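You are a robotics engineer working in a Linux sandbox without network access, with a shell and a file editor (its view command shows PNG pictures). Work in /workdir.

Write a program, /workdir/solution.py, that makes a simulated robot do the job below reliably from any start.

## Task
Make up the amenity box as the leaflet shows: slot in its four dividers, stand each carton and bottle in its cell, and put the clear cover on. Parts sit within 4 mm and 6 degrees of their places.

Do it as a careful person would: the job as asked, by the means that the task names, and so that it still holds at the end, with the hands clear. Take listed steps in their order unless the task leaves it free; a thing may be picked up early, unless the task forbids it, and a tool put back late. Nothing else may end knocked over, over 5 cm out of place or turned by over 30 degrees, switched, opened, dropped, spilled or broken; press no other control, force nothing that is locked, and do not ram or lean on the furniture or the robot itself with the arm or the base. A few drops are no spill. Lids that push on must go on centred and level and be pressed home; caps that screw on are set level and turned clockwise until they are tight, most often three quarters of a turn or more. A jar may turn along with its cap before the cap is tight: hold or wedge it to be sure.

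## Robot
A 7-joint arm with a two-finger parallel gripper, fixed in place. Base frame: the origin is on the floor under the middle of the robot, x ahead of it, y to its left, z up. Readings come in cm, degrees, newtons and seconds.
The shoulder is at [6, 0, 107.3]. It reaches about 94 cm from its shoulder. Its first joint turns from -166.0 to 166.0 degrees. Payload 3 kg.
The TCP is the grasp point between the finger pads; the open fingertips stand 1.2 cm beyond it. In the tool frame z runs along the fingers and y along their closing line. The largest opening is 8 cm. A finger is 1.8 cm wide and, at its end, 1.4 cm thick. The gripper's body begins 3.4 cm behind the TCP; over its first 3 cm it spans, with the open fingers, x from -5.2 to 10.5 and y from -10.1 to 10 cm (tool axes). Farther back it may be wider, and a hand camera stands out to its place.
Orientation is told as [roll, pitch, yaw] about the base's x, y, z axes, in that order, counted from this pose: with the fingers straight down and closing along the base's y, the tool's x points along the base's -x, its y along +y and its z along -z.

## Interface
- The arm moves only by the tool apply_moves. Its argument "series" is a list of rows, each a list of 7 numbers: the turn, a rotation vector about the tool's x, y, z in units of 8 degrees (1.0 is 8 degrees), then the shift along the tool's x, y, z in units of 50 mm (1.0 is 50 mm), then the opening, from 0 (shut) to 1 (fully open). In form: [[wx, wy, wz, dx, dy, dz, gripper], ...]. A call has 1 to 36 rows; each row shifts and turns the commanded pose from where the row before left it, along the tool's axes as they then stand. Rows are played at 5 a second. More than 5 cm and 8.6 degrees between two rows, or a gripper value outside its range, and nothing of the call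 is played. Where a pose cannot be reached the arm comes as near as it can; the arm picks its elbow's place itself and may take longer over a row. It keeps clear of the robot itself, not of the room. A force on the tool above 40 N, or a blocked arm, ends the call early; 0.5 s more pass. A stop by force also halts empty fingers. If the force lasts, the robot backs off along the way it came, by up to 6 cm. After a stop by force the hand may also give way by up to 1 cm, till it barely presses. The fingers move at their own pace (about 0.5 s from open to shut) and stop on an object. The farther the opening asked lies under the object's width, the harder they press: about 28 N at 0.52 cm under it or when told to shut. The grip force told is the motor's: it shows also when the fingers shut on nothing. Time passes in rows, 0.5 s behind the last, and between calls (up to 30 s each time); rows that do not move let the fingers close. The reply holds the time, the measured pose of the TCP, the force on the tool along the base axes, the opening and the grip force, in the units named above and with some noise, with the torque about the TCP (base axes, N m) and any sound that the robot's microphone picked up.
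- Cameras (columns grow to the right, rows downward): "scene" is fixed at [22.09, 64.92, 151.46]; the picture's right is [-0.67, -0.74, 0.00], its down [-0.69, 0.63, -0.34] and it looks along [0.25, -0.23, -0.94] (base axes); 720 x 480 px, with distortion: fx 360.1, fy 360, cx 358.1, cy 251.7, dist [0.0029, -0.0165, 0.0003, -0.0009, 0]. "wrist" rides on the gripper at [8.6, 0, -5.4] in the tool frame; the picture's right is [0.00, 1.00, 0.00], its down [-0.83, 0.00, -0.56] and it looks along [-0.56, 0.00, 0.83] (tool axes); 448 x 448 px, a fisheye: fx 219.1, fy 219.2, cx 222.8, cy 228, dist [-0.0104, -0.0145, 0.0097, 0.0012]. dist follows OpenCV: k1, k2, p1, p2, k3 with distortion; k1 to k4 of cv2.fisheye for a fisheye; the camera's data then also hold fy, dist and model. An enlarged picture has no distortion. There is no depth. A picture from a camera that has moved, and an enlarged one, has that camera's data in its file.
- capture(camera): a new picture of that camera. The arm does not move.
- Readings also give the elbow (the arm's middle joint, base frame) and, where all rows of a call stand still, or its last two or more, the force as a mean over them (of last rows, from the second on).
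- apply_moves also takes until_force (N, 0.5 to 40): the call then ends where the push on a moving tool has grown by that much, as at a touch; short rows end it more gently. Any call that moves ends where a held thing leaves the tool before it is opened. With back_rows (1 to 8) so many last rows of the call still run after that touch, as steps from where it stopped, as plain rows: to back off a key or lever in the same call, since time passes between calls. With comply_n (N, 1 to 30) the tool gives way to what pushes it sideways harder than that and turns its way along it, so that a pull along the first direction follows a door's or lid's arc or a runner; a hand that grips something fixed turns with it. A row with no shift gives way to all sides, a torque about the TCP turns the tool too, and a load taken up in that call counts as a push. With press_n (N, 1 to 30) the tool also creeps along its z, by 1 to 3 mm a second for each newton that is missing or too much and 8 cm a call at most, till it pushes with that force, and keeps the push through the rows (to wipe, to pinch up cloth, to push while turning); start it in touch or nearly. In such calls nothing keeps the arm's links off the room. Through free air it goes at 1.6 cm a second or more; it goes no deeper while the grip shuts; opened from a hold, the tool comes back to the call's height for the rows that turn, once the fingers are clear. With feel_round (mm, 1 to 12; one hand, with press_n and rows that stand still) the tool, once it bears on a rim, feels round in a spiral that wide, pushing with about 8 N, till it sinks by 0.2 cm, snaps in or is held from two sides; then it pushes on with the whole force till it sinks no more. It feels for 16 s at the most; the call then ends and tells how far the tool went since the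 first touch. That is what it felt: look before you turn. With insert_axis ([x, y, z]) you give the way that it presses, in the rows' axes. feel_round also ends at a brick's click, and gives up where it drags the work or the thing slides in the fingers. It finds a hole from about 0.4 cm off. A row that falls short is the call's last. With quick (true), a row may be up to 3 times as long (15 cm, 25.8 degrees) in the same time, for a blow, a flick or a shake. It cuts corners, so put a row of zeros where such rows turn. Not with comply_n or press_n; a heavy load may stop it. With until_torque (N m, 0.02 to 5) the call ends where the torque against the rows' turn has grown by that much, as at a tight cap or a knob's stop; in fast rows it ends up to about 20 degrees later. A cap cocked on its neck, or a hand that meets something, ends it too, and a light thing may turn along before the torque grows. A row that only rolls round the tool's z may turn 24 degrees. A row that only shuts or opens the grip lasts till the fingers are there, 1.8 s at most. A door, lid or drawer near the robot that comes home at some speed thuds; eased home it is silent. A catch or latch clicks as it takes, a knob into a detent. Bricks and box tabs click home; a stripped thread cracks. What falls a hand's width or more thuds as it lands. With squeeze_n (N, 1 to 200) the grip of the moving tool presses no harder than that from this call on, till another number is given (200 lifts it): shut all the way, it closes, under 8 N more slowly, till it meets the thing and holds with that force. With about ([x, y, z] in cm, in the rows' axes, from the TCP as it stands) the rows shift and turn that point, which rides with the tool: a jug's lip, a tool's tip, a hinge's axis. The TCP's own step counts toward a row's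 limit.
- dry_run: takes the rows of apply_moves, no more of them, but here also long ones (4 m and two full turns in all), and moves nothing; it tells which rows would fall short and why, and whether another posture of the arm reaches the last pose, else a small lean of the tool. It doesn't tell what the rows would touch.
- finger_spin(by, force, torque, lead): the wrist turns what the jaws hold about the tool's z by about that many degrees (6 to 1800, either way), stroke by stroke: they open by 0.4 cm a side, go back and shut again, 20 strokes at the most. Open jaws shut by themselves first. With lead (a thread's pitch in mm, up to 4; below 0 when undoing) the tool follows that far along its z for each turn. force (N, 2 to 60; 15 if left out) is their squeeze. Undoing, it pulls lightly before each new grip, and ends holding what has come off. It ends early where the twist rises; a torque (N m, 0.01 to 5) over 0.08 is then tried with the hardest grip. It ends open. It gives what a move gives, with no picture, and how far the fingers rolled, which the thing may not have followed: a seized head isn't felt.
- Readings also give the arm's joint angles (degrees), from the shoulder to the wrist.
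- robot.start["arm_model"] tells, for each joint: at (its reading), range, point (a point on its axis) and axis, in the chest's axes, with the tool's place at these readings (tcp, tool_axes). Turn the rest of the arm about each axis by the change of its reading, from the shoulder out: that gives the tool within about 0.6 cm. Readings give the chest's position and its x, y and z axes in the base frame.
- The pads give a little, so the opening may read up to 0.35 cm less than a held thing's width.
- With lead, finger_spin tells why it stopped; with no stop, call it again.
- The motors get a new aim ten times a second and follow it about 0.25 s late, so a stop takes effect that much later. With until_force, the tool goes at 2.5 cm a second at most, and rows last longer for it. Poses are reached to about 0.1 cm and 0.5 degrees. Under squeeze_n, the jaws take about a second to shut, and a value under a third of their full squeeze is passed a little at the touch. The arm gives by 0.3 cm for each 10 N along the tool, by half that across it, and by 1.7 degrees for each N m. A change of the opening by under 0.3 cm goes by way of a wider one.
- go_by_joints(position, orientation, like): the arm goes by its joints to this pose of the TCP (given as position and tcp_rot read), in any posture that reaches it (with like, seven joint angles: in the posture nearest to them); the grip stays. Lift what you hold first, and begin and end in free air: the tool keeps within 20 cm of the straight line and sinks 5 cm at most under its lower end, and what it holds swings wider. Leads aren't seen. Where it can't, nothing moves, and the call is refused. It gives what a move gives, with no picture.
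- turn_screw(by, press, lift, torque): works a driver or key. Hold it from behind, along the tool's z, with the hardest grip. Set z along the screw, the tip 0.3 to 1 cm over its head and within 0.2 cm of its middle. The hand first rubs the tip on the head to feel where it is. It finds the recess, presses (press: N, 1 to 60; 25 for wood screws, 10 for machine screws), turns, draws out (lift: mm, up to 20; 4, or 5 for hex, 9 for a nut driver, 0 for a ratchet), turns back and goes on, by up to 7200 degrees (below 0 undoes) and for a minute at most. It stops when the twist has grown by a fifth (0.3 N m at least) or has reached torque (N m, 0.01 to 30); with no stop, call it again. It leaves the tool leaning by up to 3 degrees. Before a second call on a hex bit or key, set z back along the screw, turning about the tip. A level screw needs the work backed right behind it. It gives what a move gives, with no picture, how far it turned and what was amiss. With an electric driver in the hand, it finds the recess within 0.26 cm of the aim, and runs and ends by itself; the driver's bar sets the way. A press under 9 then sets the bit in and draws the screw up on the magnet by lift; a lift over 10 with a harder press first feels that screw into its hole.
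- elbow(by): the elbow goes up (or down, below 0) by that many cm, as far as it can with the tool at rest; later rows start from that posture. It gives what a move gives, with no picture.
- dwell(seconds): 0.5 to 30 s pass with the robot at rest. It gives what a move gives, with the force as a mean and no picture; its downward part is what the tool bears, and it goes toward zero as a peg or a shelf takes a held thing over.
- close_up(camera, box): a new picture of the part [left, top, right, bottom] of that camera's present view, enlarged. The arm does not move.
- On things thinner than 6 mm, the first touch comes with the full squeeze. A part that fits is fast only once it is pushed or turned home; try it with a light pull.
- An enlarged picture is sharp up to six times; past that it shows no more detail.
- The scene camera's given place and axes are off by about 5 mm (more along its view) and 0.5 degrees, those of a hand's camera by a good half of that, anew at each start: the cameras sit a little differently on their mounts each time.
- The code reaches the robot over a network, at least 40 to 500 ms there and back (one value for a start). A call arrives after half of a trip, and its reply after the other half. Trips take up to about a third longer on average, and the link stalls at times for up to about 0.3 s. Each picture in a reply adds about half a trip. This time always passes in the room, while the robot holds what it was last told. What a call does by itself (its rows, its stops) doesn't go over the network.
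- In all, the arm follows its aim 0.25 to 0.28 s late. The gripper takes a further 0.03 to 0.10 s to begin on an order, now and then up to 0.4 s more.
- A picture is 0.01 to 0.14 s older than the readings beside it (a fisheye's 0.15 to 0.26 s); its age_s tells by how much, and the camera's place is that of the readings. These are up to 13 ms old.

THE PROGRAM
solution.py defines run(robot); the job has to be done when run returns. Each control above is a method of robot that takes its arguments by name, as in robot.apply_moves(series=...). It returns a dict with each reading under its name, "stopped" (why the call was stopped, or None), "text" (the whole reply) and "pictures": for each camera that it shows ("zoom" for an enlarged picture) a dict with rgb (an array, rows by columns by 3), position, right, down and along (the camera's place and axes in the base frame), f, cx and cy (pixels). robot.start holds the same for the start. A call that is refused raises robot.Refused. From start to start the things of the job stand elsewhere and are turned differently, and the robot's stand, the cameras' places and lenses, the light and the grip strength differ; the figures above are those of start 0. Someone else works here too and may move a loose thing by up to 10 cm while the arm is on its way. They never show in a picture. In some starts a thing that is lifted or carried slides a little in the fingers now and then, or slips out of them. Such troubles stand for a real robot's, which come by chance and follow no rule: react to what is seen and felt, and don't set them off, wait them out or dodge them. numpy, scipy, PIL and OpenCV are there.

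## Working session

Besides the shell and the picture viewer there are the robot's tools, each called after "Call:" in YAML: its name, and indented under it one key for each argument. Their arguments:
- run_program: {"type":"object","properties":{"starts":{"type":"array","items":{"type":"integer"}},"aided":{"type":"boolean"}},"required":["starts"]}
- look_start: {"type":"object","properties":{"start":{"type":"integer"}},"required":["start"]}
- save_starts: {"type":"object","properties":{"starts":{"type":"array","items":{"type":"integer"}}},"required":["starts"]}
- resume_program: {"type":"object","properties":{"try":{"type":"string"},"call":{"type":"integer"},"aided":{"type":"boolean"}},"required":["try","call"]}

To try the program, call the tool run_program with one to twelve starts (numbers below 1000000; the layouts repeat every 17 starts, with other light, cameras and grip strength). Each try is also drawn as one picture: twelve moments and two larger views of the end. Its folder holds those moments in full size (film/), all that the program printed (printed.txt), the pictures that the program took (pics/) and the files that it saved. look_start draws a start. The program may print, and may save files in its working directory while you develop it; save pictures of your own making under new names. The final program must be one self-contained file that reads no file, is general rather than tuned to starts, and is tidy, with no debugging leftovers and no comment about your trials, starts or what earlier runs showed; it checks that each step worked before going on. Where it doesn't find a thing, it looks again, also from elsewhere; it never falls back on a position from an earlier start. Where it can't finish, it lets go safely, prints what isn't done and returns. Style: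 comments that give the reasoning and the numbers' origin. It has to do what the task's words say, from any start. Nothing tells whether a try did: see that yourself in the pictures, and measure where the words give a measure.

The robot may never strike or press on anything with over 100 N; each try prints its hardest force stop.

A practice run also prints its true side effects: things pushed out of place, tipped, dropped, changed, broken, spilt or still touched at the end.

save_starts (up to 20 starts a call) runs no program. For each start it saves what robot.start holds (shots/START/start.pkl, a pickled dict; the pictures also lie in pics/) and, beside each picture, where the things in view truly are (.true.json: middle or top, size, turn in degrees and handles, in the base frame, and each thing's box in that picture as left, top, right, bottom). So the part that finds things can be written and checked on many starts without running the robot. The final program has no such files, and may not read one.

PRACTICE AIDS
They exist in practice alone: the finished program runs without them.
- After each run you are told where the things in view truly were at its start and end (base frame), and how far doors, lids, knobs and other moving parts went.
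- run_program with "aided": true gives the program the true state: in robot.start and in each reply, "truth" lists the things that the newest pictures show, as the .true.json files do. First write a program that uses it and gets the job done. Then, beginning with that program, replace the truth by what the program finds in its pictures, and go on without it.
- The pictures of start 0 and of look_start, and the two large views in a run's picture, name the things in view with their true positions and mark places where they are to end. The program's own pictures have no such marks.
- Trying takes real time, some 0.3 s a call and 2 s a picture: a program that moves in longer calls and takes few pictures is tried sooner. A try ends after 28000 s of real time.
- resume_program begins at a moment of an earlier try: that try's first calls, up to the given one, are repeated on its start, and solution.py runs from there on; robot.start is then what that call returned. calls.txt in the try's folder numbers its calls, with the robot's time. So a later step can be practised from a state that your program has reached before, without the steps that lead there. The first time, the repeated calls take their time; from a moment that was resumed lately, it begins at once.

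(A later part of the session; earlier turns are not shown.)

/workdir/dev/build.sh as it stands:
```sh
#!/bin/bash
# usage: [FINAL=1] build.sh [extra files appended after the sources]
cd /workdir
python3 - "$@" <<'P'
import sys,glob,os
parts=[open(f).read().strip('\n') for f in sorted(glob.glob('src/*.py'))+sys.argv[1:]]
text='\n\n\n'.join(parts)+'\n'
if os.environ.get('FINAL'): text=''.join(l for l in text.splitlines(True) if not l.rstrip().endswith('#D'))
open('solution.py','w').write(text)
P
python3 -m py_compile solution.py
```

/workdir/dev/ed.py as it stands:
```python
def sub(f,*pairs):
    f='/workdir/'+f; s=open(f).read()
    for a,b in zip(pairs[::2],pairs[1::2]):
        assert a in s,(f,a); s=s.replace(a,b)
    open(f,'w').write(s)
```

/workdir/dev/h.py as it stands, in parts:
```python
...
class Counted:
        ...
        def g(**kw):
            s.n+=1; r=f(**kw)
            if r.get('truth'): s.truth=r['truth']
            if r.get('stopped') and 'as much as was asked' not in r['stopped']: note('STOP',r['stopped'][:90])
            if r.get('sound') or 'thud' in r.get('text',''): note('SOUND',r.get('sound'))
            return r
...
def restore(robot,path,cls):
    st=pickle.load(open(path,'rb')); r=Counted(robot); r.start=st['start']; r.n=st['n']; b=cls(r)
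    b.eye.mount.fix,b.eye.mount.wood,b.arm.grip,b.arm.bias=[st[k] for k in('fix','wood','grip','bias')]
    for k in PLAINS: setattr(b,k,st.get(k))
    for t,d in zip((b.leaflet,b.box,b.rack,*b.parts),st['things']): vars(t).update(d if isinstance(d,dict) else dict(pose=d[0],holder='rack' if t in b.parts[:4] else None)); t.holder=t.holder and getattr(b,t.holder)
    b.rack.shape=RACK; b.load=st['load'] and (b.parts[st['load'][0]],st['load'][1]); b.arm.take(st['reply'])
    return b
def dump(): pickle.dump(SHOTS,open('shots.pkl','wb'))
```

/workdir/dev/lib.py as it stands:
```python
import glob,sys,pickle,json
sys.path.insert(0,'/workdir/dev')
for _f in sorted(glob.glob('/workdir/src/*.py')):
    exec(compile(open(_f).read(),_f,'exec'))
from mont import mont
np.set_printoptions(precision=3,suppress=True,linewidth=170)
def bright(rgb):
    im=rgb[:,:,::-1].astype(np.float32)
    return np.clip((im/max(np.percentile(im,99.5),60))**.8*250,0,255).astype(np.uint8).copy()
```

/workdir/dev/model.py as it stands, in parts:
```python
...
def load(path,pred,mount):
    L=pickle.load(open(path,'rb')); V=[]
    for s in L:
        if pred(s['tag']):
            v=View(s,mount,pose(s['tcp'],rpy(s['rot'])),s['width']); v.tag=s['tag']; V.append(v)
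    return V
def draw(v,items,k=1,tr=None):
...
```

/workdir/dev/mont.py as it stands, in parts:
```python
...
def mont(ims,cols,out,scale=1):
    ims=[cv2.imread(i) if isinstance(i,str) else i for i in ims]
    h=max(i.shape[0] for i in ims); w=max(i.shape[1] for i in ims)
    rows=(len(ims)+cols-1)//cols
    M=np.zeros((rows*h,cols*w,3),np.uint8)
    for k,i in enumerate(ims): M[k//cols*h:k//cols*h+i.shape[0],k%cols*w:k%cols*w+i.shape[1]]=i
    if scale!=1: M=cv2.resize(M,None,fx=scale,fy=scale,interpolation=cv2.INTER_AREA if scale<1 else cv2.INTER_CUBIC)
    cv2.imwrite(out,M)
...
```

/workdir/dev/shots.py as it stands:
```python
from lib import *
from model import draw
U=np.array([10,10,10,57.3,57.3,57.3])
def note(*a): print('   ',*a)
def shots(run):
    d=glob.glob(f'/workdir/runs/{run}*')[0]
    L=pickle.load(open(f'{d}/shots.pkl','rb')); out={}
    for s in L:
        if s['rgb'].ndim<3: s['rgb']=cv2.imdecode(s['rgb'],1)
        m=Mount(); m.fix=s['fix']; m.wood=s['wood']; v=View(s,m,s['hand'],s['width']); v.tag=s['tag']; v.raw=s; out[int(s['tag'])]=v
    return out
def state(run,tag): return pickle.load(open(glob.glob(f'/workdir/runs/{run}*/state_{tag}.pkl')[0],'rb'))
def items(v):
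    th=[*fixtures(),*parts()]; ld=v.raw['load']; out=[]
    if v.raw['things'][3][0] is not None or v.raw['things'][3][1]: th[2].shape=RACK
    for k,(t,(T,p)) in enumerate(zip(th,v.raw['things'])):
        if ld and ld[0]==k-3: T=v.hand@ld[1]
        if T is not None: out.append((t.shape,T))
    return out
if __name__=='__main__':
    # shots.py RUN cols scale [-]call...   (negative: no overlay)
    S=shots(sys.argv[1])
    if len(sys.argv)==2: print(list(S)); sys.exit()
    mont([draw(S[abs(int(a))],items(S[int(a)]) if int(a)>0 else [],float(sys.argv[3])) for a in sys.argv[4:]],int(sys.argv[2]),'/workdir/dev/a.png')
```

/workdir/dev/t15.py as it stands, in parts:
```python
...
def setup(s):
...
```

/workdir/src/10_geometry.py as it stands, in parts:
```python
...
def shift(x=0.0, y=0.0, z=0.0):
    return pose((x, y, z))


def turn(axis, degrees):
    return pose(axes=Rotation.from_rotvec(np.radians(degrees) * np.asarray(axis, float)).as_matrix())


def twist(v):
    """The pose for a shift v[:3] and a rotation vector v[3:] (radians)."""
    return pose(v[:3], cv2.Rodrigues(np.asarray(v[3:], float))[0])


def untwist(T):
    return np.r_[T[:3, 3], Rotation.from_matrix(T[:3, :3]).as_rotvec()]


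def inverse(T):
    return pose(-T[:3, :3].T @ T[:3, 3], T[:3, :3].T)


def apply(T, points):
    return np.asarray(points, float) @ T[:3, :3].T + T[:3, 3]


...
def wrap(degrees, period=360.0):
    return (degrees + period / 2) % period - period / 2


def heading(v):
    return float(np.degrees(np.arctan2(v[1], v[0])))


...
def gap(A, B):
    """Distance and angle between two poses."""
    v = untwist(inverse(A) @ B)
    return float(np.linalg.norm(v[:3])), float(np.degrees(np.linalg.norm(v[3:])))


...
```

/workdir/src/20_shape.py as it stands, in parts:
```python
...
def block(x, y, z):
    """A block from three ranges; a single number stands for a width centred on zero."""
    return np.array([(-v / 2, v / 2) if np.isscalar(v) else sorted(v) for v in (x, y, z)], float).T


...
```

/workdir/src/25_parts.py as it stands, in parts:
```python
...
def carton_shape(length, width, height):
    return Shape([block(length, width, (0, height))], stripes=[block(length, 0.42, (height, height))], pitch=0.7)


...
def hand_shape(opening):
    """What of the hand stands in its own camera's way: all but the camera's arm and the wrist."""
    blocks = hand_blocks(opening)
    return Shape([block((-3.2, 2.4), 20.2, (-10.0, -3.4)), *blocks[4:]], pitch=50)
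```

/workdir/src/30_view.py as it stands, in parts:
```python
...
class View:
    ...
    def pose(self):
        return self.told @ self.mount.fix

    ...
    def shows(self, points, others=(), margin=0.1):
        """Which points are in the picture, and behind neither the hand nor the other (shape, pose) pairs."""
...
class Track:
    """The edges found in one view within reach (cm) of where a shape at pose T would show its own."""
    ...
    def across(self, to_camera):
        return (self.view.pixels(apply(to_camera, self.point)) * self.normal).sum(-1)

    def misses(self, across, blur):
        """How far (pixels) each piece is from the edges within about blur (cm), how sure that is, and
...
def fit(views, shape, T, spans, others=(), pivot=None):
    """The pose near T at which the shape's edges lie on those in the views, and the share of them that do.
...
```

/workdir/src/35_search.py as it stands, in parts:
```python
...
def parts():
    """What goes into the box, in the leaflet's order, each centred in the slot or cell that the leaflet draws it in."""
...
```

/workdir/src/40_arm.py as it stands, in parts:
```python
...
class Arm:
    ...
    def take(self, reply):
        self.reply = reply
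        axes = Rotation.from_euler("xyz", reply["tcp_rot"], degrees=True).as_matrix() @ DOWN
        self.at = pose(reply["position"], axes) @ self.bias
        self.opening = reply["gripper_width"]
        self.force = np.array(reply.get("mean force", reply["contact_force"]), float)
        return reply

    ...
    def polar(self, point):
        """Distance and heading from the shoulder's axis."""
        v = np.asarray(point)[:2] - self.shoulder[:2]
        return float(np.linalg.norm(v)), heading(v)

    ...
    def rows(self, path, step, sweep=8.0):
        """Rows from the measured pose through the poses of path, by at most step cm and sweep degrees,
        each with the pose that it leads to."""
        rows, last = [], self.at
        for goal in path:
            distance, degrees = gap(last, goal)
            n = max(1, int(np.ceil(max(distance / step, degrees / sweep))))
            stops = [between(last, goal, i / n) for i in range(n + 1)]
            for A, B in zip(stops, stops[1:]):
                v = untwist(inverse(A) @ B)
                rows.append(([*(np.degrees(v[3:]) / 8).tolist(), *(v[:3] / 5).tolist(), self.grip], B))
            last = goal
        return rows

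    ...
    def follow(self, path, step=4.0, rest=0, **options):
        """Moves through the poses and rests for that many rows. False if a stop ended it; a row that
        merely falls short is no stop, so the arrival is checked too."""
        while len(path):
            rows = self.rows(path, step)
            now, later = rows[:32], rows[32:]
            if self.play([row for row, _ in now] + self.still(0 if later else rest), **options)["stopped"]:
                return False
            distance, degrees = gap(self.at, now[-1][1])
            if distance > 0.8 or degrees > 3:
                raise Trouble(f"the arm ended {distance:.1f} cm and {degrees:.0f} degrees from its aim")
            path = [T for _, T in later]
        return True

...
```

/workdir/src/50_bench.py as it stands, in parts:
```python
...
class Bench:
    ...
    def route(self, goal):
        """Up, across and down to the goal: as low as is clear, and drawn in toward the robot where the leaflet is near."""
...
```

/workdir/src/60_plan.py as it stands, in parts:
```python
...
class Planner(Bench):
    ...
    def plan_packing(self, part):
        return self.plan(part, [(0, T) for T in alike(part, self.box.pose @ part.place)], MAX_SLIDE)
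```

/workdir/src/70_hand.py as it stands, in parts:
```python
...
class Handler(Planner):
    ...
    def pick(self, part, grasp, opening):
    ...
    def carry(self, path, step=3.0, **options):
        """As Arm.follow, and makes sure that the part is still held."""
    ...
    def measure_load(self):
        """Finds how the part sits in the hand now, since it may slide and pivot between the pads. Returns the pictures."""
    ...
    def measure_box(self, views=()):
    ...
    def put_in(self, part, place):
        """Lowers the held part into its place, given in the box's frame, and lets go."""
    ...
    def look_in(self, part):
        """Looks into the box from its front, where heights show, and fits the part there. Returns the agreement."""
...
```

Call:
run_program:
  starts: [44]

```text
start 44: the program ran to its end; ended at 444 s after 239 calls; force stops 0; side effects: shower cap is still touched; picture: runs/020_start44/film.png
truly, at the start (base frame, cm): amenity box middle [57.3, 53.5, 81.7], turned -33.0 degrees; plain long divider middle [39.7, 69.8, 82.2], turned 43.0 degrees; grooved long divider middle [42.2, 67.2, 82.2], turned 43.0 degrees; short divider middle [40.8, 61.3, 82.2], turned 43.0 degrees; short divider middle [48.1, 68.1, 82.2], turned 43.0 degrees; dental kit carton middle [66.8, 42.1, 82.0], turned 45.0 degrees; dental kit carton middle [70.7, 38.0, 82.0], turned 49.0 degrees; shower cap carton middle [45.3, 46.2, 82.3], turned -57.0 degrees; sewing kit carton middle [73.5, 24.3, 82.3], turned 23.0 degrees; lotion bottle middle [80.4, 21.9, 82.9], turned 45.0 degrees; lotion bottle middle [76.8, 34.9, 82.9], turned -22.0 degrees; clear cover middle [29.5, 75.2, 84.4], turned -149.0 degrees
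truly, at the end (base frame, cm): amenity box middle [57.3, 53.5, 81.7], turned -33.0 degrees; plain long divider middle [58.2, 54.9, 82.8], turned -33.0 degrees; grooved long divider middle [56.8, 52.7, 82.8], turned -33.0 degrees; short divider middle [52.9, 53.4, 82.8], turned 57.0 degrees; short divider middle [58.5, 49.7, 82.8], turned -123.0 degrees; dental kit carton middle [58.9, 56.0, 83.2], turned 147.0 degrees; dental kit carton middle [57.4, 53.9, 84.3], turned 147.0 degrees; shower cap carton middle [50.5, 54.9, 87.2], turned -33.0 degrees; sewing kit carton middle [73.5, 24.3, 82.3], turned 23.0 degrees; lotion bottle middle [80.4, 21.9, 82.9], turned 45.0 degrees; lotion bottle middle [76.8, 34.9, 82.9], turned -22.0 degrees; clear cover middle [29.5, 75.2, 84.4], turned -149.0 degrees; divider rack middle [42.1, 67.2, 80.8], turned -47.0 degrees; leaflet middle [72.8, 64.6, 94.3], turned -46.0 degrees; top amenity cupboard drawer middle [74.5, 32.1, 63.0], slid to 0.0 (shut 0.0, open 30.8)
truly, parts that move: top amenity cupboard drawer slides from 0 (shut) to 308 (open) mm: 0 at the start, 0 to 0 on the way, 0 at the end; left amenity cupboard door turns from 0 (shut) to 108 (open) degrees: 0 at the start, 0 to 0 on the way, 0 at the end; middle amenity cupboard drawer slides from 0 (shut) to 308 (open) mm: 0 at the start, 0 to 0 on the way, 0 at the end
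.76 0.95 [ 0.6 -0.1  0.  -0.  -0.  -0. ]
    141 closed 1.78 of 1.80 [1.2 1.4 0.2]
    146 load 0.58 [ 0.8  0.8 -0.6  0.1  0.6 -0.2]
    147 box 0.77 [-0.2 -0.5 -0. ]
    151 load 0.58 [-0.1  0.  -0.1  0.2 -0.  -0. ]
    152 box 0.75 [-0.2  0.2 -0. ]
    156 load 0.55 [ 0.2 -0.1 -0.1 -0.  -0.1  0.1]
    156 slide 1.05 high -0.07 -0.02 [0.9 0.1 0.6]
    157 end [-0. -0.  1.] [0.3 0.7 0.3]
    161 box 0.76 [0.4 0.3 0. ]
    162 look_in 0.82 0.95 [ 0.3  0.2  1.  -0.4 -0.5  0.5]
green dental kit [-0.   0.   3.7] [0. 0. 0.]
    164 sight green d 0.76 0.91 [-0.1 -0.3  0.  -0.   0.   0.1]
    168 closed 1.81 of 1.80 [0.8 1.3 1. ]
    173 load 0.64 [0.6 0.4 5.8 0.  5.2 0. ]
    174 box 0.75 [-0.2 -0.6 -0.1]
    178 load 0.54 [ 1.2  0.   0.3 -0.   0.6  0.1]
    179 box 0.77 [ 0.  -0.1 -0. ]
    183 load 0.55 [-1.4 -0.1  0.8  0.  -0.  -0.1]
    183 slide 1.35 high -0.06 -0.02 [ 0.1  0.  -0.2]
    184 end [0.1 0.  1.3] [0.3 0.3 0.2]
    188 box 0.76 [-0.1  0.6  0. ]
    189 look_in 0.53 0.87 [ 2.   3.5  6.2 -4.9 -4.6 -2.3]
shower cap [0.  0.  4.3] [0. 0. 0.]
    191 sight shower  0.84 0.89 [ 0.2 -0.1 -0.  -0.   0.   0.3]
    195 closed 2.25 of 2.30 [-1.   0.  -0.8]
    199 load 0.81 [-0.2  0.7  5.6  0.  -0.6 -0.1]
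    200 box 0.80 [0.2 0.  0.1]
    203 load 0.83 [ 0.1  0.  -0.1  0.   0.  -0.1]
    204 box 0.79 [ 0.  -0.1 -0. ]
    206 stop [0.5 0.1 0.5] [0.02, -0.01, 0.02]
    207 stop [1.2 0.1 0.7] [0.06, 0.01, -0.03]
    208 load 0.86 [-0.6 -0.   0.3  0.1 -0.4 -0. ]
    208 slide 0.45 high 0.78 0.82 [1.2 0.1 0.7]
    211 load 0.82 [ 0.5  0.  -0.2 -0.1  0.3  0. ]
    212 box 0.81 [0.  0.2 0. ]
    214 stop [-1.6 -0.1  0.5] [0.05, 0.06, -0.01]
    215 stop [-0.6  1.5  1.2] [0.03, 0.07, -0.01]
    216 load 0.86 [-0.6 -0.   0.3  0.  -0.3 -0. ]
    216 slide 0.45 high 0.72 0.77 [-0.6  1.5  1.2]
    219 load 0.78 [-0.1 -0.   0.2 -0.1 -0.3 -0. ]
    220 box 0.81 [ 0.  -0.1 -0. ]
    222 stop [-0.3 -0.1  0.5] [0.02, 0.03, -0.02]
    223 stop [ 0.2 -0.4  0.5] [0.01, -0.04, -0.03]
    224 load 0.86 [ 0.  -0.   0.  -0.1  0.   0. ]
    224 slide 0.45 high 1.61 1.62 [ 0.2 -0.4  0.5]
    227 load 0.86 [-0.  -0.1 -0.   0.   0.2 -0. ]
    228 box 0.80 [ 0.1 -0.1 -0. ]
    231 load 0.00 [-0.  0.  0.  0. -0. -0.]
    231 slide 0.45 high 2.07 2.08 [-0.1  0.2  0.2]
    234 load 0.00 [-0.  0.  0.  0. -0.  0.]
    235 box 0.84 [-0.2  0.2  0. ]
    238 load 0.00 [-0.  0.  0. -0.  0.  0.]
    238 slide 0.45 high 2.16 2.18 [ 0.3 -0.1 -0.4]
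TROUBLE the shower cap does not go into its place
```

```bash
cd /workdir/dev; python3 shots.py 020 4 .75 171 172 173 188 189 199 208 -239
```

```text
Traceback (most recent call last):
  File "/workdir/dev/shots.py", line 24, in <module>
    mont([draw(S[abs(int(a))],items(S[int(a)]) if int(a)>0 else [],float(sys.argv[3])) for a in sys.argv[4:]],int(sys.argv[2]),'/workdir/dev/a.png')
               ~^^^^^^^^^^^^^
KeyError: 171
```

View /workdir/dev/a.png

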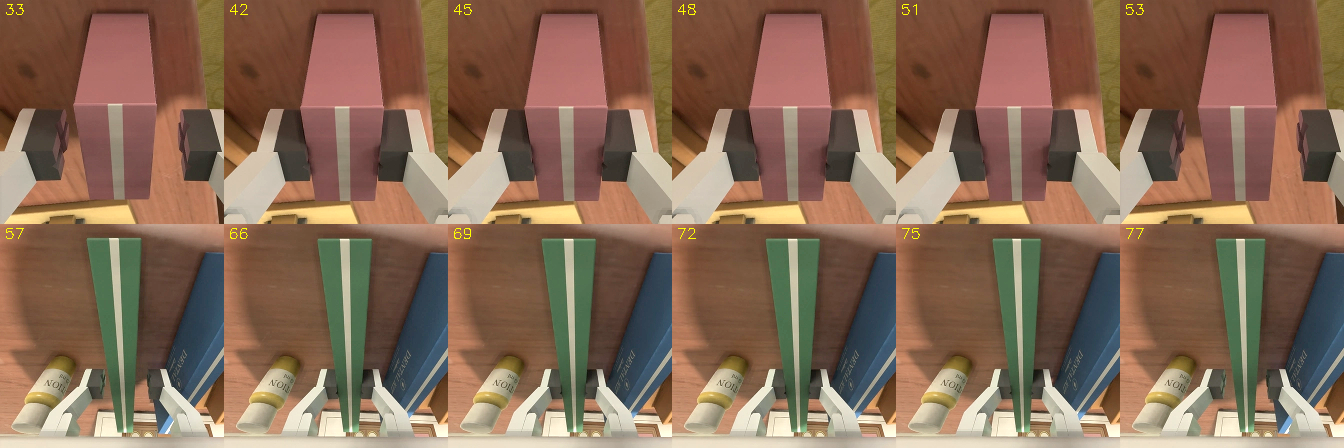

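```bash
cd /workdir/dev; sed -i 's/for a in sys.argv\[4:\]\]/for a in sys.argv[4:] if abs(int(a)) in S]/' shots.py; python3 shots.py 020 4 .75 172 173 183 188 189 199 208 -239
```

```text
(no output)
```

View /workdir/dev/a.png

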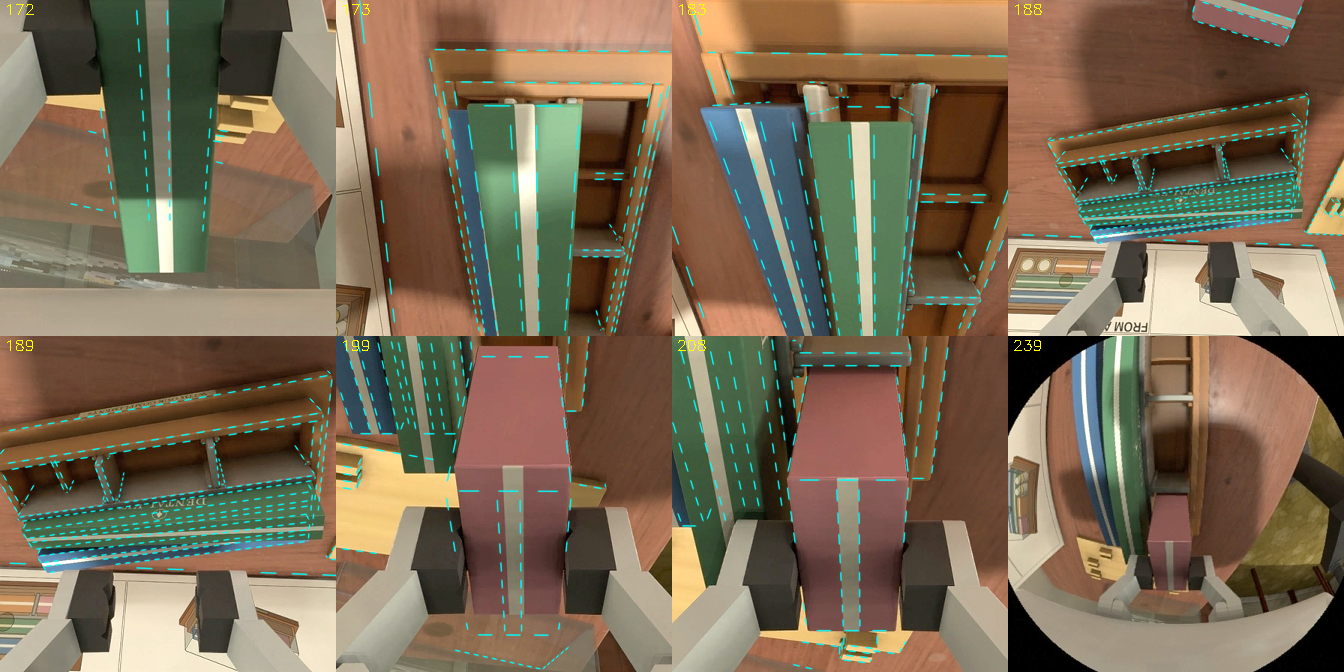

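```bash
cd /workdir/dev; python3 - <<'E'
from ed import sub
sub('src/25_parts.py',"stripes=[block(length, 0.42, (height, height))]","stripes=[block(length, 0.18 * width, (height, height))]")
E
cd ..; cat > dev/e8.py <<'E'
def run(robot):
    b=restore(robot,'/workdir/runs/011_start44/state_survey.pkl',Handler); arm=b.arm
    try:
        for p in (b.parts[1],b.parts[2],b.parts[6]):
            grasp,opening,T=b.plan_packing(p); place=inverse(b.box.pose)@T
            b.pick(p,grasp,opening)
            if p is b.parts[6]: break
            b.put_in(p,place); b.look_in(p)
        hand_at=lambda h,o=(0,0): b.box.pose@shift(*o,h)@place@inverse(b.load[1])
        b.carry(b.route(hand_at(4.2)),rest=2); b.measure_box(b.measure_load())
        np.set_printoptions(precision=2)
        for o in [(0,0),(0,0),(0,-.05),(0,.05),(0,-.1),(0,.1),(.07,0),(-.07,0),(.14,0),(-.14,0),(.07,-.06),(-.07,-.06),(.07,.06),(-.07,.06)]:
            b.carry([hand_at(3.7,o)],.3,rest=1); b.measure_box(b.measure_load())
            ok=b.carry([hand_at(1.6,o)],.1,until_force=4)
            R=inverse(p.place)@inverse(b.box.pose)@arm.at@b.load[1]@inverse(inverse(p.place)@place)
            print('PROBE',o,ok,untwist(R)*[10,10,1,57,57,57],arm.force)
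    finally: dump()
E
dev/build.sh dev/h.py dev/e8.py
```

```text
(no output)
```

Call:
resume_program:
  try: "runs/011_start44"
  call: 29

```text
start 44: the program ran to its end; ended at 285 s after 120 calls; force stops 0; side effects: shower cap is still touched; picture: runs/021_start44/film.png
truly, at the start (base frame, cm): amenity box middle [57.3, 53.5, 81.7], turned -33.0 degrees; plain long divider middle [39.7, 69.8, 82.2], turned 43.0 degrees; grooved long divider middle [42.2, 67.2, 82.2], turned 43.0 degrees; short divider middle [40.8, 61.3, 82.2], turned 43.0 degrees; short divider middle [48.1, 68.1, 82.2], turned 43.0 degrees; dental kit carton middle [66.8, 42.1, 82.0], turned 45.0 degrees; dental kit carton middle [70.7, 38.0, 82.0], turned 49.0 degrees; shower cap carton middle [45.3, 46.2, 82.3], turned -57.0 degrees; sewing kit carton middle [73.5, 24.3, 82.3], turned 23.0 degrees; lotion bottle middle [80.4, 21.9, 82.9], turned 45.0 degrees; lotion bottle middle [76.8, 34.9, 82.9], turned -22.0 degrees; clear cover middle [29.5, 75.2, 84.4], turned -149.0 degrees
truly, at the end (base frame, cm): amenity box middle [57.3, 53.5, 81.7], turned -33.0 degrees; plain long divider middle [39.7, 69.8, 82.2], turned 43.0 degrees; grooved long divider middle [56.9, 52.7, 82.8], turned -33.0 degrees; short divider middle [53.0, 53.4, 82.8], turned 57.0 degrees; short divider middle [48.2, 68.1, 82.2], turned 43.0 degrees; dental kit carton middle [66.8, 42.1, 82.0], turned 45.0 degrees; dental kit carton middle [70.7, 38.0, 82.0], turned 49.0 degrees; shower cap carton middle [50.3, 55.2, 85.1], turned -33.0 degrees; sewing kit carton middle [73.5, 24.3, 82.3], turned 23.0 degrees; lotion bottle middle [80.4, 21.9, 82.9], turned 45.0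 degrees; lotion bottle middle [76.8, 34.9, 82.9], turned -22.0 degrees; clear cover middle [29.5, 75.2, 84.4], turned -149.0 degrees; divider rack middle [42.1, 67.3, 80.8], turned -47.0 degrees; leaflet middle [72.8, 64.6, 94.3], turned -46.0 degrees; top amenity cupboard drawer middle [74.5, 32.1, 63.0], slid to 0.0 (shut 0.0, open 30.8)
truly, parts that move: top amenity cupboard drawer slides from 0 (shut) to 308 (open) mm: 0 at the start, 0 to 0 on the way, 0 at the end; left amenity cupboard door turns from 0 (shut) to 108 (open) degrees: 0 at the start, 0 to 0 on the way, 0 at the end
-0.1 -0.  -0.  -0.   0.6]
    88 closed 2.25 of 2.30 [ 0.3  0.8 -0.4]
    92 load 0.83 [-0.2  0.5 -0.1 -0.2  0.2 -0.5]
    93 box 0.81 [ 0.  -0.2 -0.1]
    95 load 0.84 [ 0.03  0.02 -0.04 -0.06  0.02 -0.13]
    96 box 0.81 [0.28 0.17 0.01]
PROBE (0, 0) True [-0.69  0.57  1.6   0.22  0.15  0.09] [0.  0.1 0.4]
    99 load 0.83 [-0.07 -0.01  0.05  0.04 -0.01  0.03]
    100 box 0.80 [0.15 0.04 0.02]
PROBE (0, 0) True [-0.7   0.26  1.59  0.26  0.15  0.05] [ 0.9  0.8 -0.1]
    103 load 0.83 [-0.01  0.02 -0.   -0.    0.01  0.08]
    104 box 0.79 [-0.16 -0.02 -0.01]
PROBE (0, -0.05) True [ 0.82  0.28  1.5   0.16  0.16 -0.54] [0.5 0.4 0.1]
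    107 load 0.83 [-0.04 -0.01  0.08 -0.04 -0.12  0.06]
    108 box 0.80 [-0.18 -0.07  0.02]
PROBE (0, 0.05) True [-0.35  0.39  1.61  0.26 -0.25  0.19] [ 0.  -0.2  0.1]
    111 load 0.83 [ 0.07  0.01 -0.02 -0.02 -0.03  0.04]
    112 box 0.80 [ 0.04  0.05 -0.03]
PROBE (0, -0.1) True [ 1.23 -0.38  1.46  0.18 -0.07  0.12] [-0.9  0.4 -0.8]
    115 load 0.83 [-0.05  0.    0.04 -0.16 -0.02  0.02]
    116 box 0.80 [ 0.05 -0.27  0.  ]
PROBE (0, 0.1) True [ 0.54  0.8   1.62 -0.05 -0.04 -0.01] [-0.4  0.4  0.2]
    119 load 0.83 [ 0.06 -0.02  0.05  0.1  -0.14  0.02]
    120 box 0.79 [ 0.06  0.42 -0.03]
PROBE (0.07, 0) False [ 1.33 -0.53  3.19  0.05  0.1   0.  ] [0.  0.1 1. ]
    123 load 0.83 [-0.04  0.01 -0.03 -0.1   0.12  0.05]
    124 box 0.79 [-0.1  -0.24 -0.01]
PROBE (-0.07, 0) True [-1.09  0.66  1.67 -0.05 -0.02 -0.03] [0.  0.  0.1]
    127 load 0.83 [ 0.    0.   -0.05  0.01  0.12  0.01]
    128 box 0.80 [0.03 0.36 0.01]
PROBE (0.14, 0) False [ 1.56 -0.02  3.17 -0.03 -0.14 -0.05] [0.9 0.1 1.8]
    131 load 0.83 [-0.08 -0.01  0.01  0.02  0.31  0.1 ]
    132 box 0.80 [ 0.06 -0.28 -0.05]
PROBE (-0.14, 0) True [-1.58 -0.42  1.6  -0.01  0.04 -0.01] [-0.8 -0.7 -0.9]
    135 load 0.83 [-0.03 -0.   -0.   -0.07  0.02  0.01]
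    136 box 0.79 [-0.05  0.09  0.04]
PROBE (0.07, -0.06) False [ 1.82 -1.01  3.16 -0.17 -0.13 -0.11] [-0.8  0.3  0.3]
    139 load 0.82 [ 0.   -0.01  0.06 -0.06  0.02  0.03]
    140 box 0.80 [ 0.12 -0.19 -0.02]
PROBE (-0.07, -0.06) True [-1.51 -0.1   1.5   0.28  0.27  0.38] [-0.4  0.8 -0.5]
    143 load 0.83 [ 0.01  0.01 -0.08 -0.02  0.17  0.01]
    144 box 0.79 [-0.13  0.34 -0.  ]
PROBE (0.07, 0.06) True [ 0.75  0.45  1.54  0.25  0.11 -0.12] [-0.2  0.4  0.1]
    147 load 0.83 [-0.   -0.01  0.07 -0.03 -0.14 -0.02]
    148 box 0.80 [ 0.06 -0.07 -0.05]
PROBE (-0.07, 0.06) True [-1.17  0.88  1.58 -0.01  0.08  0.26] [0. 0. 0.]
```

```bash
cd /workdir; grep -E "PROBE" runs/021*/printed.txt; grep -E "closed" -A1 runs/021*/printed.txt
```

```text
PROBE (0, 0) True [-0.69  0.57  1.6   0.22  0.15  0.09] [0.  0.1 0.4]
PROBE (0, 0) True [-0.7   0.26  1.59  0.26  0.15  0.05] [ 0.9  0.8 -0.1]
PROBE (0, -0.05) True [ 0.82  0.28  1.5   0.16  0.16 -0.54] [0.5 0.4 0.1]
PROBE (0, 0.05) True [-0.35  0.39  1.61  0.26 -0.25  0.19] [ 0.  -0.2  0.1]
PROBE (0, -0.1) True [ 1.23 -0.38  1.46  0.18 -0.07  0.12] [-0.9  0.4 -0.8]
PROBE (0, 0.1) True [ 0.54  0.8   1.62 -0.05 -0.04 -0.01] [-0.4  0.4  0.2]
PROBE (0.07, 0) False [ 1.33 -0.53  3.19  0.05  0.1   0.  ] [0.  0.1 1. ]
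PROBE (-0.07, 0) True [-1.09  0.66  1.67 -0.05 -0.02 -0.03] [0.  0.  0.1]
PROBE (0.14, 0) False [ 1.56 -0.02  3.17 -0.03 -0.14 -0.05] [0.9 0.1 1.8]
PROBE (-0.14, 0) True [-1.58 -0.42  1.6  -0.01  0.04 -0.01] [-0.8 -0.7 -0.9]
PROBE (0.07, -0.06) False [ 1.82 -1.01  3.16 -0.17 -0.13 -0.11] [-0.8  0.3  0.3]
PROBE (-0.07, -0.06) True [-1.51 -0.1   1.5   0.28  0.27  0.38] [-0.4  0.8 -0.5]
PROBE (0.07, 0.06) True [ 0.75  0.45  1.54  0.25  0.11 -0.12] [-0.2  0.4  0.1]
PROBE (-0.07, 0.06) True [-1.17  0.88  1.58 -0.01  0.08  0.26] [0. 0. 0.]
    36 closed 0.33 of 0.40 [-0.3  0.6 -0.3]
    41 load 0.87 [ 0.1  0.6  0.1  0.1 -0.1 -0.2]
--
    64 closed 0.36 of 0.40 [ 0.1 -0.6 -0.4]
    68 load 0.87 [-0.2  0.6 -0.1 -0.1 -0.  -0. ]
--
    88 closed 2.25 of 2.30 [ 0.3  0.8 -0.4]
    92 load 0.83 [-0.2  0.5 -0.1 -0.2  0.2 -0.5]
```

```bash
cd /workdir/dev; cat > t20.py <<'E'
from shots import *
import time
def multi(views,shape,held,screens):
    hand=views[0].hand; out=[]
    for z,p in itertools.product((-.3,0.15,.6,1.05),(-9,-4.5,0,4.5,9)):
        T,sh=fit(views,shape,hand@shift(z=z)@turn(Y,p)@held,(.5,.05,.3,.5,3,.7),screens,hand); out.append((sh,untwist(inverse(hand)@T@inverse(held))*U))
    return sorted(out,key=lambda o:-o[0])
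S=shots('020'); P=parts()
for ids in ((145,146),(172,173),(177,178),(182,183),(199,),(203,)):
    V=[S[i] for i in ids]; k,held=V[0].raw['load']; sh=P[k].shape; H=V[0].hand; sc=[i for i in items(V[0])][:-1]
    sc=[(s,T) for s,T in items(V[0]) if gap(T,H@held)[0]>.01]
    T,share=fit(V,sh,H@held,(0.15, 0.1, 0.1, 0.7, 1.5,.7),sc,H); print(ids,round(share,2),untwist(inverse(H)@T@inverse(held))*U)
    t=time.time(); o=multi(V,sh,held,sc); print('  ',round(time.time()-t,1),'s',*[f'\n     {a:.2f} {b.round(1)}' for a,b in o[:4]])
E
python3 t20.py
```

```text
(145, 146) 0.86 [ 0.794  0.717 -0.701 -0.022  0.626 -0.138]
   0.6 s 
     0.86 [ 0.8  0.7 -0.7 -0.1  0.6 -0.1] 
     0.86 [ 3.6  0.7 -0.9  0.   0.5 -0.1] 
     0.86 [ 0.8  0.7 -0.8 -0.   0.5 -0.1] 
     0.86 [ 0.8  0.7 -0.6 -0.1  0.8 -0.1]
(172, 173) 0.86 [ 0.259  0.783 -0.552  0.022  0.263 -0.294]
   0.6 s 
     0.87 [ 1.   0.8 -0.6  0.   0.4 -0.3] 
     0.87 [ 0.9  0.8 -0.7  0.1  0.3 -0.3] 
     0.87 [ 0.9  0.8 -0.6  0.  -0.  -0.3] 
     0.87 [ 1.   0.8 -0.6  0.   0.3 -0.3]
(177, 178) 0.58 [ 1.112 -0.037 -0.047 -0.081  0.779  0.061]
   0.7 s 
     0.87 [ 3.3  0.4 -6.4 -0.  -4.7 -0.3] 
     0.86 [ 0.2  0.4 -6.2 -0.  -4.8 -0.3] 
     0.86 [ 3.2  0.4 -6.4 -0.  -4.8 -0.3] 
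     0.86 [ 3.4  0.4 -6.3 -0.  -4.6 -0.3]
(182, 183) 0.62 [-1.01  -0.066  0.021  0.122  0.286 -0.114]
   0.7 s 
     0.86 [-1.   0.4 -6.9 -0.  -5.7 -0.5] 
     0.86 [ 3.9  0.3 -6.8 -0.  -5.7 -0.5] 
     0.86 [ 3.8  0.3 -6.7 -0.  -5.5 -0.5] 
     0.86 [ 3.7  0.3 -6.9 -0.  -5.5 -0.5]
(199,) 0.56 [-0.397  0.832  1.131  0.191 -1.676 -0.234]
   0.3 s 
     0.82 [-0.   0.7  5.4  0.1 -0.5 -0. ] 
     0.82 [-0.1  0.7  5.5  0.  -0.4 -0. ] 
     0.82 [-0.1  0.7  5.5  0.  -0.5 -0.1] 
     0.81 [ 0.2  0.7  5.6 -0.  -1.3 -0.1]
(203,) 0.83 [ 0.068  0.013 -0.114  0.03   0.052 -0.061]
   0.3 s 
     0.83 [ 0.1  0.  -0.2  0.   0.2 -0.1] 
     0.83 [ 0.1  0.  -0.1  0.   0.2 -0. ] 
     0.83 [ 0.5  0.  -0.   0.  -0.7 -0.1] 
     0.83 [ 0.1  0.  -0.2 -0.   0.1 -0.1]
```

```bash
cd /workdir/dev; cat > t21.py <<'E'
from shots import *
S=shots('020'); P=parts(); V=[S[172],S[173]]; k,held=V[0].raw['load']; sh=P[k].shape; H=V[0].hand
T,share=fit(V,sh,H@held,(0.15, 0.1, 0.1, 0.7, 1.5,.7),(),H)
sc=[(s,A) for s,A in items(V[0]) if gap(A,H@held)[0]>.01]
for v in V:
  for o in ((),sc):
    t=Track(v,sh,T,.2,o); m,sure,sig=t.misses(t.across(inverse(v.pose)@T),.02); print(t.count,[(t.point[i].round(1),round(m[i],1),round(sure[i],2)) for i in np.flatnonzero(t.axis!=0)])
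print([(s.size,v.shows(apply(T,[[9.1,0,4],[-9.1,0,4]]),[(s,A)])) for s,A in sc for v in V[:1]], V[0].shows(apply(T,[[9.1,0,4],[-9.1,0,4]])))
mont([draw(v,[(sh,T)]) for v in V],2,'a.png')
E
python3 t21.py
```

```text
35 []
35 []
30 [(array([-9.1, -0.4,  4. ]), np.float64(0.3), np.float64(0.87)), (array([-9.1,  0.4,  4. ]), np.float64(-0.5), np.float64(0.86))]
30 [(array([-9.1, -0.4,  4. ]), np.float64(0.3), np.float64(0.87)), (array([-9.1,  0.4,  4. ]), np.float64(-0.5), np.float64(0.86))]
[(array([42. ,  0.3, 29.7]), array([False, False])), (array([22.9 , 11.25,  3.4 ]), array([False, False])), (array([20. , 10. ,  1.6]), array([False, False])), (array([19.12,  0.4 ,  3.2 ]), array([False, False])), (array([19.12,  0.7 ,  3.2 ]), array([False, False])), (array([3. , 0.4, 3.2]), array([False, False])), (array([3. , 0.4, 3.2]), array([False, False])), (array([18.3,  1.8,  4. ]), array([False, False])), (array([5.5, 2.3, 4.6]), array([False, False])), (array([6.1, 2.3, 4.6]), array([False, False])), (array([2.66, 2.66, 5.9 ]), array([False, False])), (array([2.66, 2.66, 5.9 ]), array([False, False])), (array([21. ,  9.8,  8.8]), array([False, False]))] [False False]
```

View /workdir/dev/a.png

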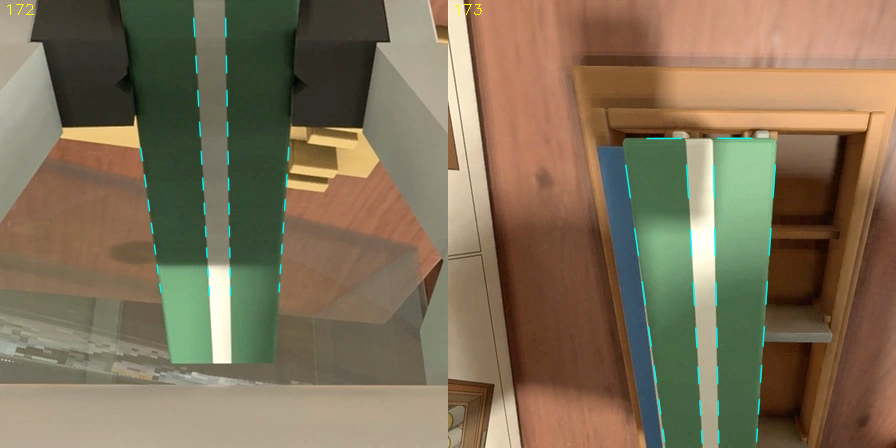

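```bash
cd /workdir/dev; cat > t22.py <<'E'
from shots import *
for run,i in (('020',172),('013',51),('011_start42',37),('011_start42',33)):
    v=shots(run)[i]; C=inverse(v.hand)@v.pose
    col=v.smooth[:,150:300].mean((1,2)); g=np.abs(np.diff(col)); y=250+np.argsort(-g[250:])[:3]
    for yy in y[:2]:
        d=C[:3,:3]@np.r_[(np.array([224,yy+.5])-v.centre)/v.focal,1]; print(run,yy,C[:3,3],(C[:3,3]+d*(-3.4-C[2,3])/d[2]))
E
python3 t22.py
```

```text
020 362 [ 8.926  0.344 -5.353] [ 1.766  0.272 -3.4  ]
020 363 [ 8.926  0.344 -5.353] [ 1.746  0.272 -3.4  ]
013 362 [ 8.94   0.327 -5.334] [ 1.383  1.016 -3.4  ]
013 363 [ 8.94   0.327 -5.334] [ 1.352  1.018 -3.4  ]
011_start42 344 [ 8.55   0.16  -5.365] [ 1.123 -0.536 -3.4  ]
011_start42 345 [ 8.55   0.16  -5.365] [ 1.054 -0.54  -3.4  ]
011_start42 411 [ 8.55   0.16  -5.365] [ 1.084 -3.12  -3.4  ]
011_start42 410 [ 8.55   0.16  -5.365] [ 1.148 -3.1   -3.4  ]
```

```bash
cd /workdir/dev; python3 - <<'E'
from ed import sub
sub('src/25_parts.py',"block((-3.2, 2.4), 20.2, (-10.0, -3.4)), *blocks[4:]","block((-3.2, 1.4), 20.2, (-10.0, -3.4)), *blocks[4:]",
'"""What of the hand stands in its own camera\'s way: all but the camera\'s arm and the wrist."""','"""What of the hand stands in its own camera\'s way: the fingers, and the body as far as its rounded edge shows."""')
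sub('src/40_arm.py','''        self.at = pose(reply["position"], axes) @ self.bias
''','''        self.at = pose(reply["position"], axes) @ self.bias
        self.scatter = np.eye(4)
''','''        rows, last = [], self.at
''','''        rows, last = [], self.at @ self.scatter
''','''            path = [T for _, T in later]
''','''            # Friction scatters each landing by about 0.5 mm; making up for all of that would double the next one's.
            limits = np.repeat([0.06, np.radians(0.2)], 3)
            self.scatter = twist(np.clip(0.6 * untwist(inverse(self.at) @ now[-1][1]), -limits, limits))
            path = [T for _, T in later]
''')
E
python3 t20.py 2>&1 | head -24; cat > t23.py <<'E'
from t15 import *
import os
ims=[]
for s in S:
    b=setup(s); out=[]
    for p in b.parts[4:]:
        r,be=b.arm.polar(p.pose[:3,3])
        if r>79: out.append(f"{p.name[:6]} r{r:.0f} a{wrap(heading(p.pose[:3,0])-be,180):.0f}")
    L=inverse(b.box.pose)@b.leaflet.pose
    print(s,s%17,'box r %.0f'%b.arm.polar(b.box.pose[:3,3])[0],'leaflet',L[:2,3].round(1),round(heading(L[:3,0])),'front',(apply(inverse(b.top[0]),b.box.pose[:3,3])[1]+b.top[1][1]).round(1),out)
E
python3 t23.py; cat lay.py | head -30
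```

```text
(145, 146) 0.86 [ 0.786  0.72  -0.747 -0.047  0.537 -0.146]
   0.7 s 
     0.86 [ 0.8  0.7 -0.9 -0.   0.6 -0.1] 
     0.86 [ 0.8  0.7 -0.7 -0.1  0.5 -0.1] 
     0.86 [ 0.8  0.7 -0.8 -0.1  0.5 -0.1] 
     0.86 [ 0.8  0.7 -0.7 -0.1  0.5 -0.1]
(172, 173) 0.86 [ 0.26   0.786 -0.568  0.011  0.252 -0.296]
   0.7 s 
     0.87 [ 0.9  0.8 -0.5  0.   0.2 -0.3] 
     0.87 [ 0.9  0.8 -0.6  0.   0.3 -0.3] 
     0.87 [ 0.9  0.8 -0.7  0.1  0.3 -0.3] 
     0.87 [ 1.   0.8 -0.7  0.1  0.2 -0.3]
(177, 178) 0.58 [ 1.112 -0.037 -0.047 -0.081  0.779  0.061]
   0.7 s 
     0.87 [ 3.3  0.4 -6.4 -0.  -4.7 -0.3] 
     0.87 [ 3.3  0.4 -6.3 -0.  -4.7 -0.3] 
     0.86 [ 3.2  0.4 -6.3 -0.  -4.8 -0.3] 
     0.86 [ 0.2  0.4 -6.2 -0.1 -4.7 -0.3]
(182, 183) 0.62 [-1.01  -0.066  0.021  0.122  0.286 -0.114]
   0.7 s 
     0.86 [ 3.8  0.3 -6.8 -0.  -5.5 -0.4] 
     0.86 [ 3.8  0.3 -6.7 -0.  -5.5 -0.4] 
     0.86 [-1.   0.4 -6.8 -0.  -5.6 -0.4] 
     0.86 [ 3.9  0.3 -6.7 -0.  -5.6 -0.4]
36 2 box r 76 leaflet [-4.3  9.3] 1 front 19.3 []
39 5 box r 67 leaflet [-1.5  9.7] 1 front 18.7 ['cover r79 a-36']
41 7 box r 65 leaflet [ 0.1 12.6] -5 front 15.6 ['cover r80 a-41']
42 8 box r 70 leaflet [-7.9 10.7] 3 front 17.3 ['sewing r84 a-80']
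43 9 box r 75 leaflet [-2.  10.1] 5 front 19.3 ['cover r85 a-33']
44 10 box r 74 leaflet [ 5.4 11. ] -13 front 17.7 []
45 11 box r 66 leaflet [-14.4  -2. ] 106 front 13.9 ['blue d r85 a15', 'sewing r84 a-65']
46 12 box r 60 leaflet [ -7.  -12.8] 149 front 13.6 ['green  r88 a-55']
47 13 box r 60 leaflet [-3.8 11.3] 1 front 17.3 []
48 14 box r 67 leaflet [15.9  3.1] -103 front 13.2 ['right  r80 a-33', 'cover r85 a-35']
49 15 box r 62 leaflet [-1.4 15.4] -3 front 13.1 []
50 16 box r 71 leaflet [  3.5 -10.9] 180 front 17.5 ['shower r86 a60', 'cover r83 a-35']
from lib import *
def truths(s):
    out={}
    for f in sorted(glob.glob(f'/workdir/shots/{s}/pics/*.true.json')):
        d=json.load(open(f)); L=d['things'] if isinstance(d,dict) and 'things' in d else d
        for t in L:
            if 'size' not in t: continue
            key=(t['name'],round(t['centre'][0]),round(t['centre'][1])); out[key]=t
    return list(out.values())
if __name__=='__main__':
    ims=[]
    for s in range(17):
        L=truths(s); b=[t for t in L if t['name']=='amenity box']
        sg=1 if np.mean([t['centre'][1] for t in L])>0 else -1
        R=turn(Z,-45*sg)[:2,:2]
        im=np.full((230,500,3),255,np.uint8); k=4
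        px=lambda p:np.rint(np.c_[250-(p@R.T)[:,1]*k,230-((p@R.T)[:,0]-50)*k]).astype(np.int32)
        for r in(70,80,90):
            a=np.radians(np.arange(-180,181,2)); cv2.polylines(im,[px(np.c_[6+r*np.cos(a),r*np.sin(a)])],False,(200,200,200))
        for t in L:
            c=np.array([[1,1],[1,-1],[-1,-1],[-1,1]])*np.array(t['size'][:2])/2@turn(Z,t['yaw'])[:2,:2].T+t['centre'][:2]
            col={'amenity box':(0,80,160),'leaflet':(0,0,0),'clear cover':(160,160,0),'lotion bottle':(0,180,180),'dental kit carton':(200,0,0),'shower cap carton':(200,0,200),'sewing kit carton':(0,120,255)}.get(t['name'],(100,100,100))
            cv2.polylines(im,[px(c)],True,col,1,cv2.LINE_AA)
            if t['name']=='amenity box': cv2.line(im,*px(c[1:3]),(0,0,255),2)
        cv2.putText(im,f'{s} n={len(L)}',(4,14),0,.5,(0,0,0)); cv2.rectangle(im,(0,0),(499,229),(0,0,0)); ims.append(im)
    mont(ims,3,'a.png')
```

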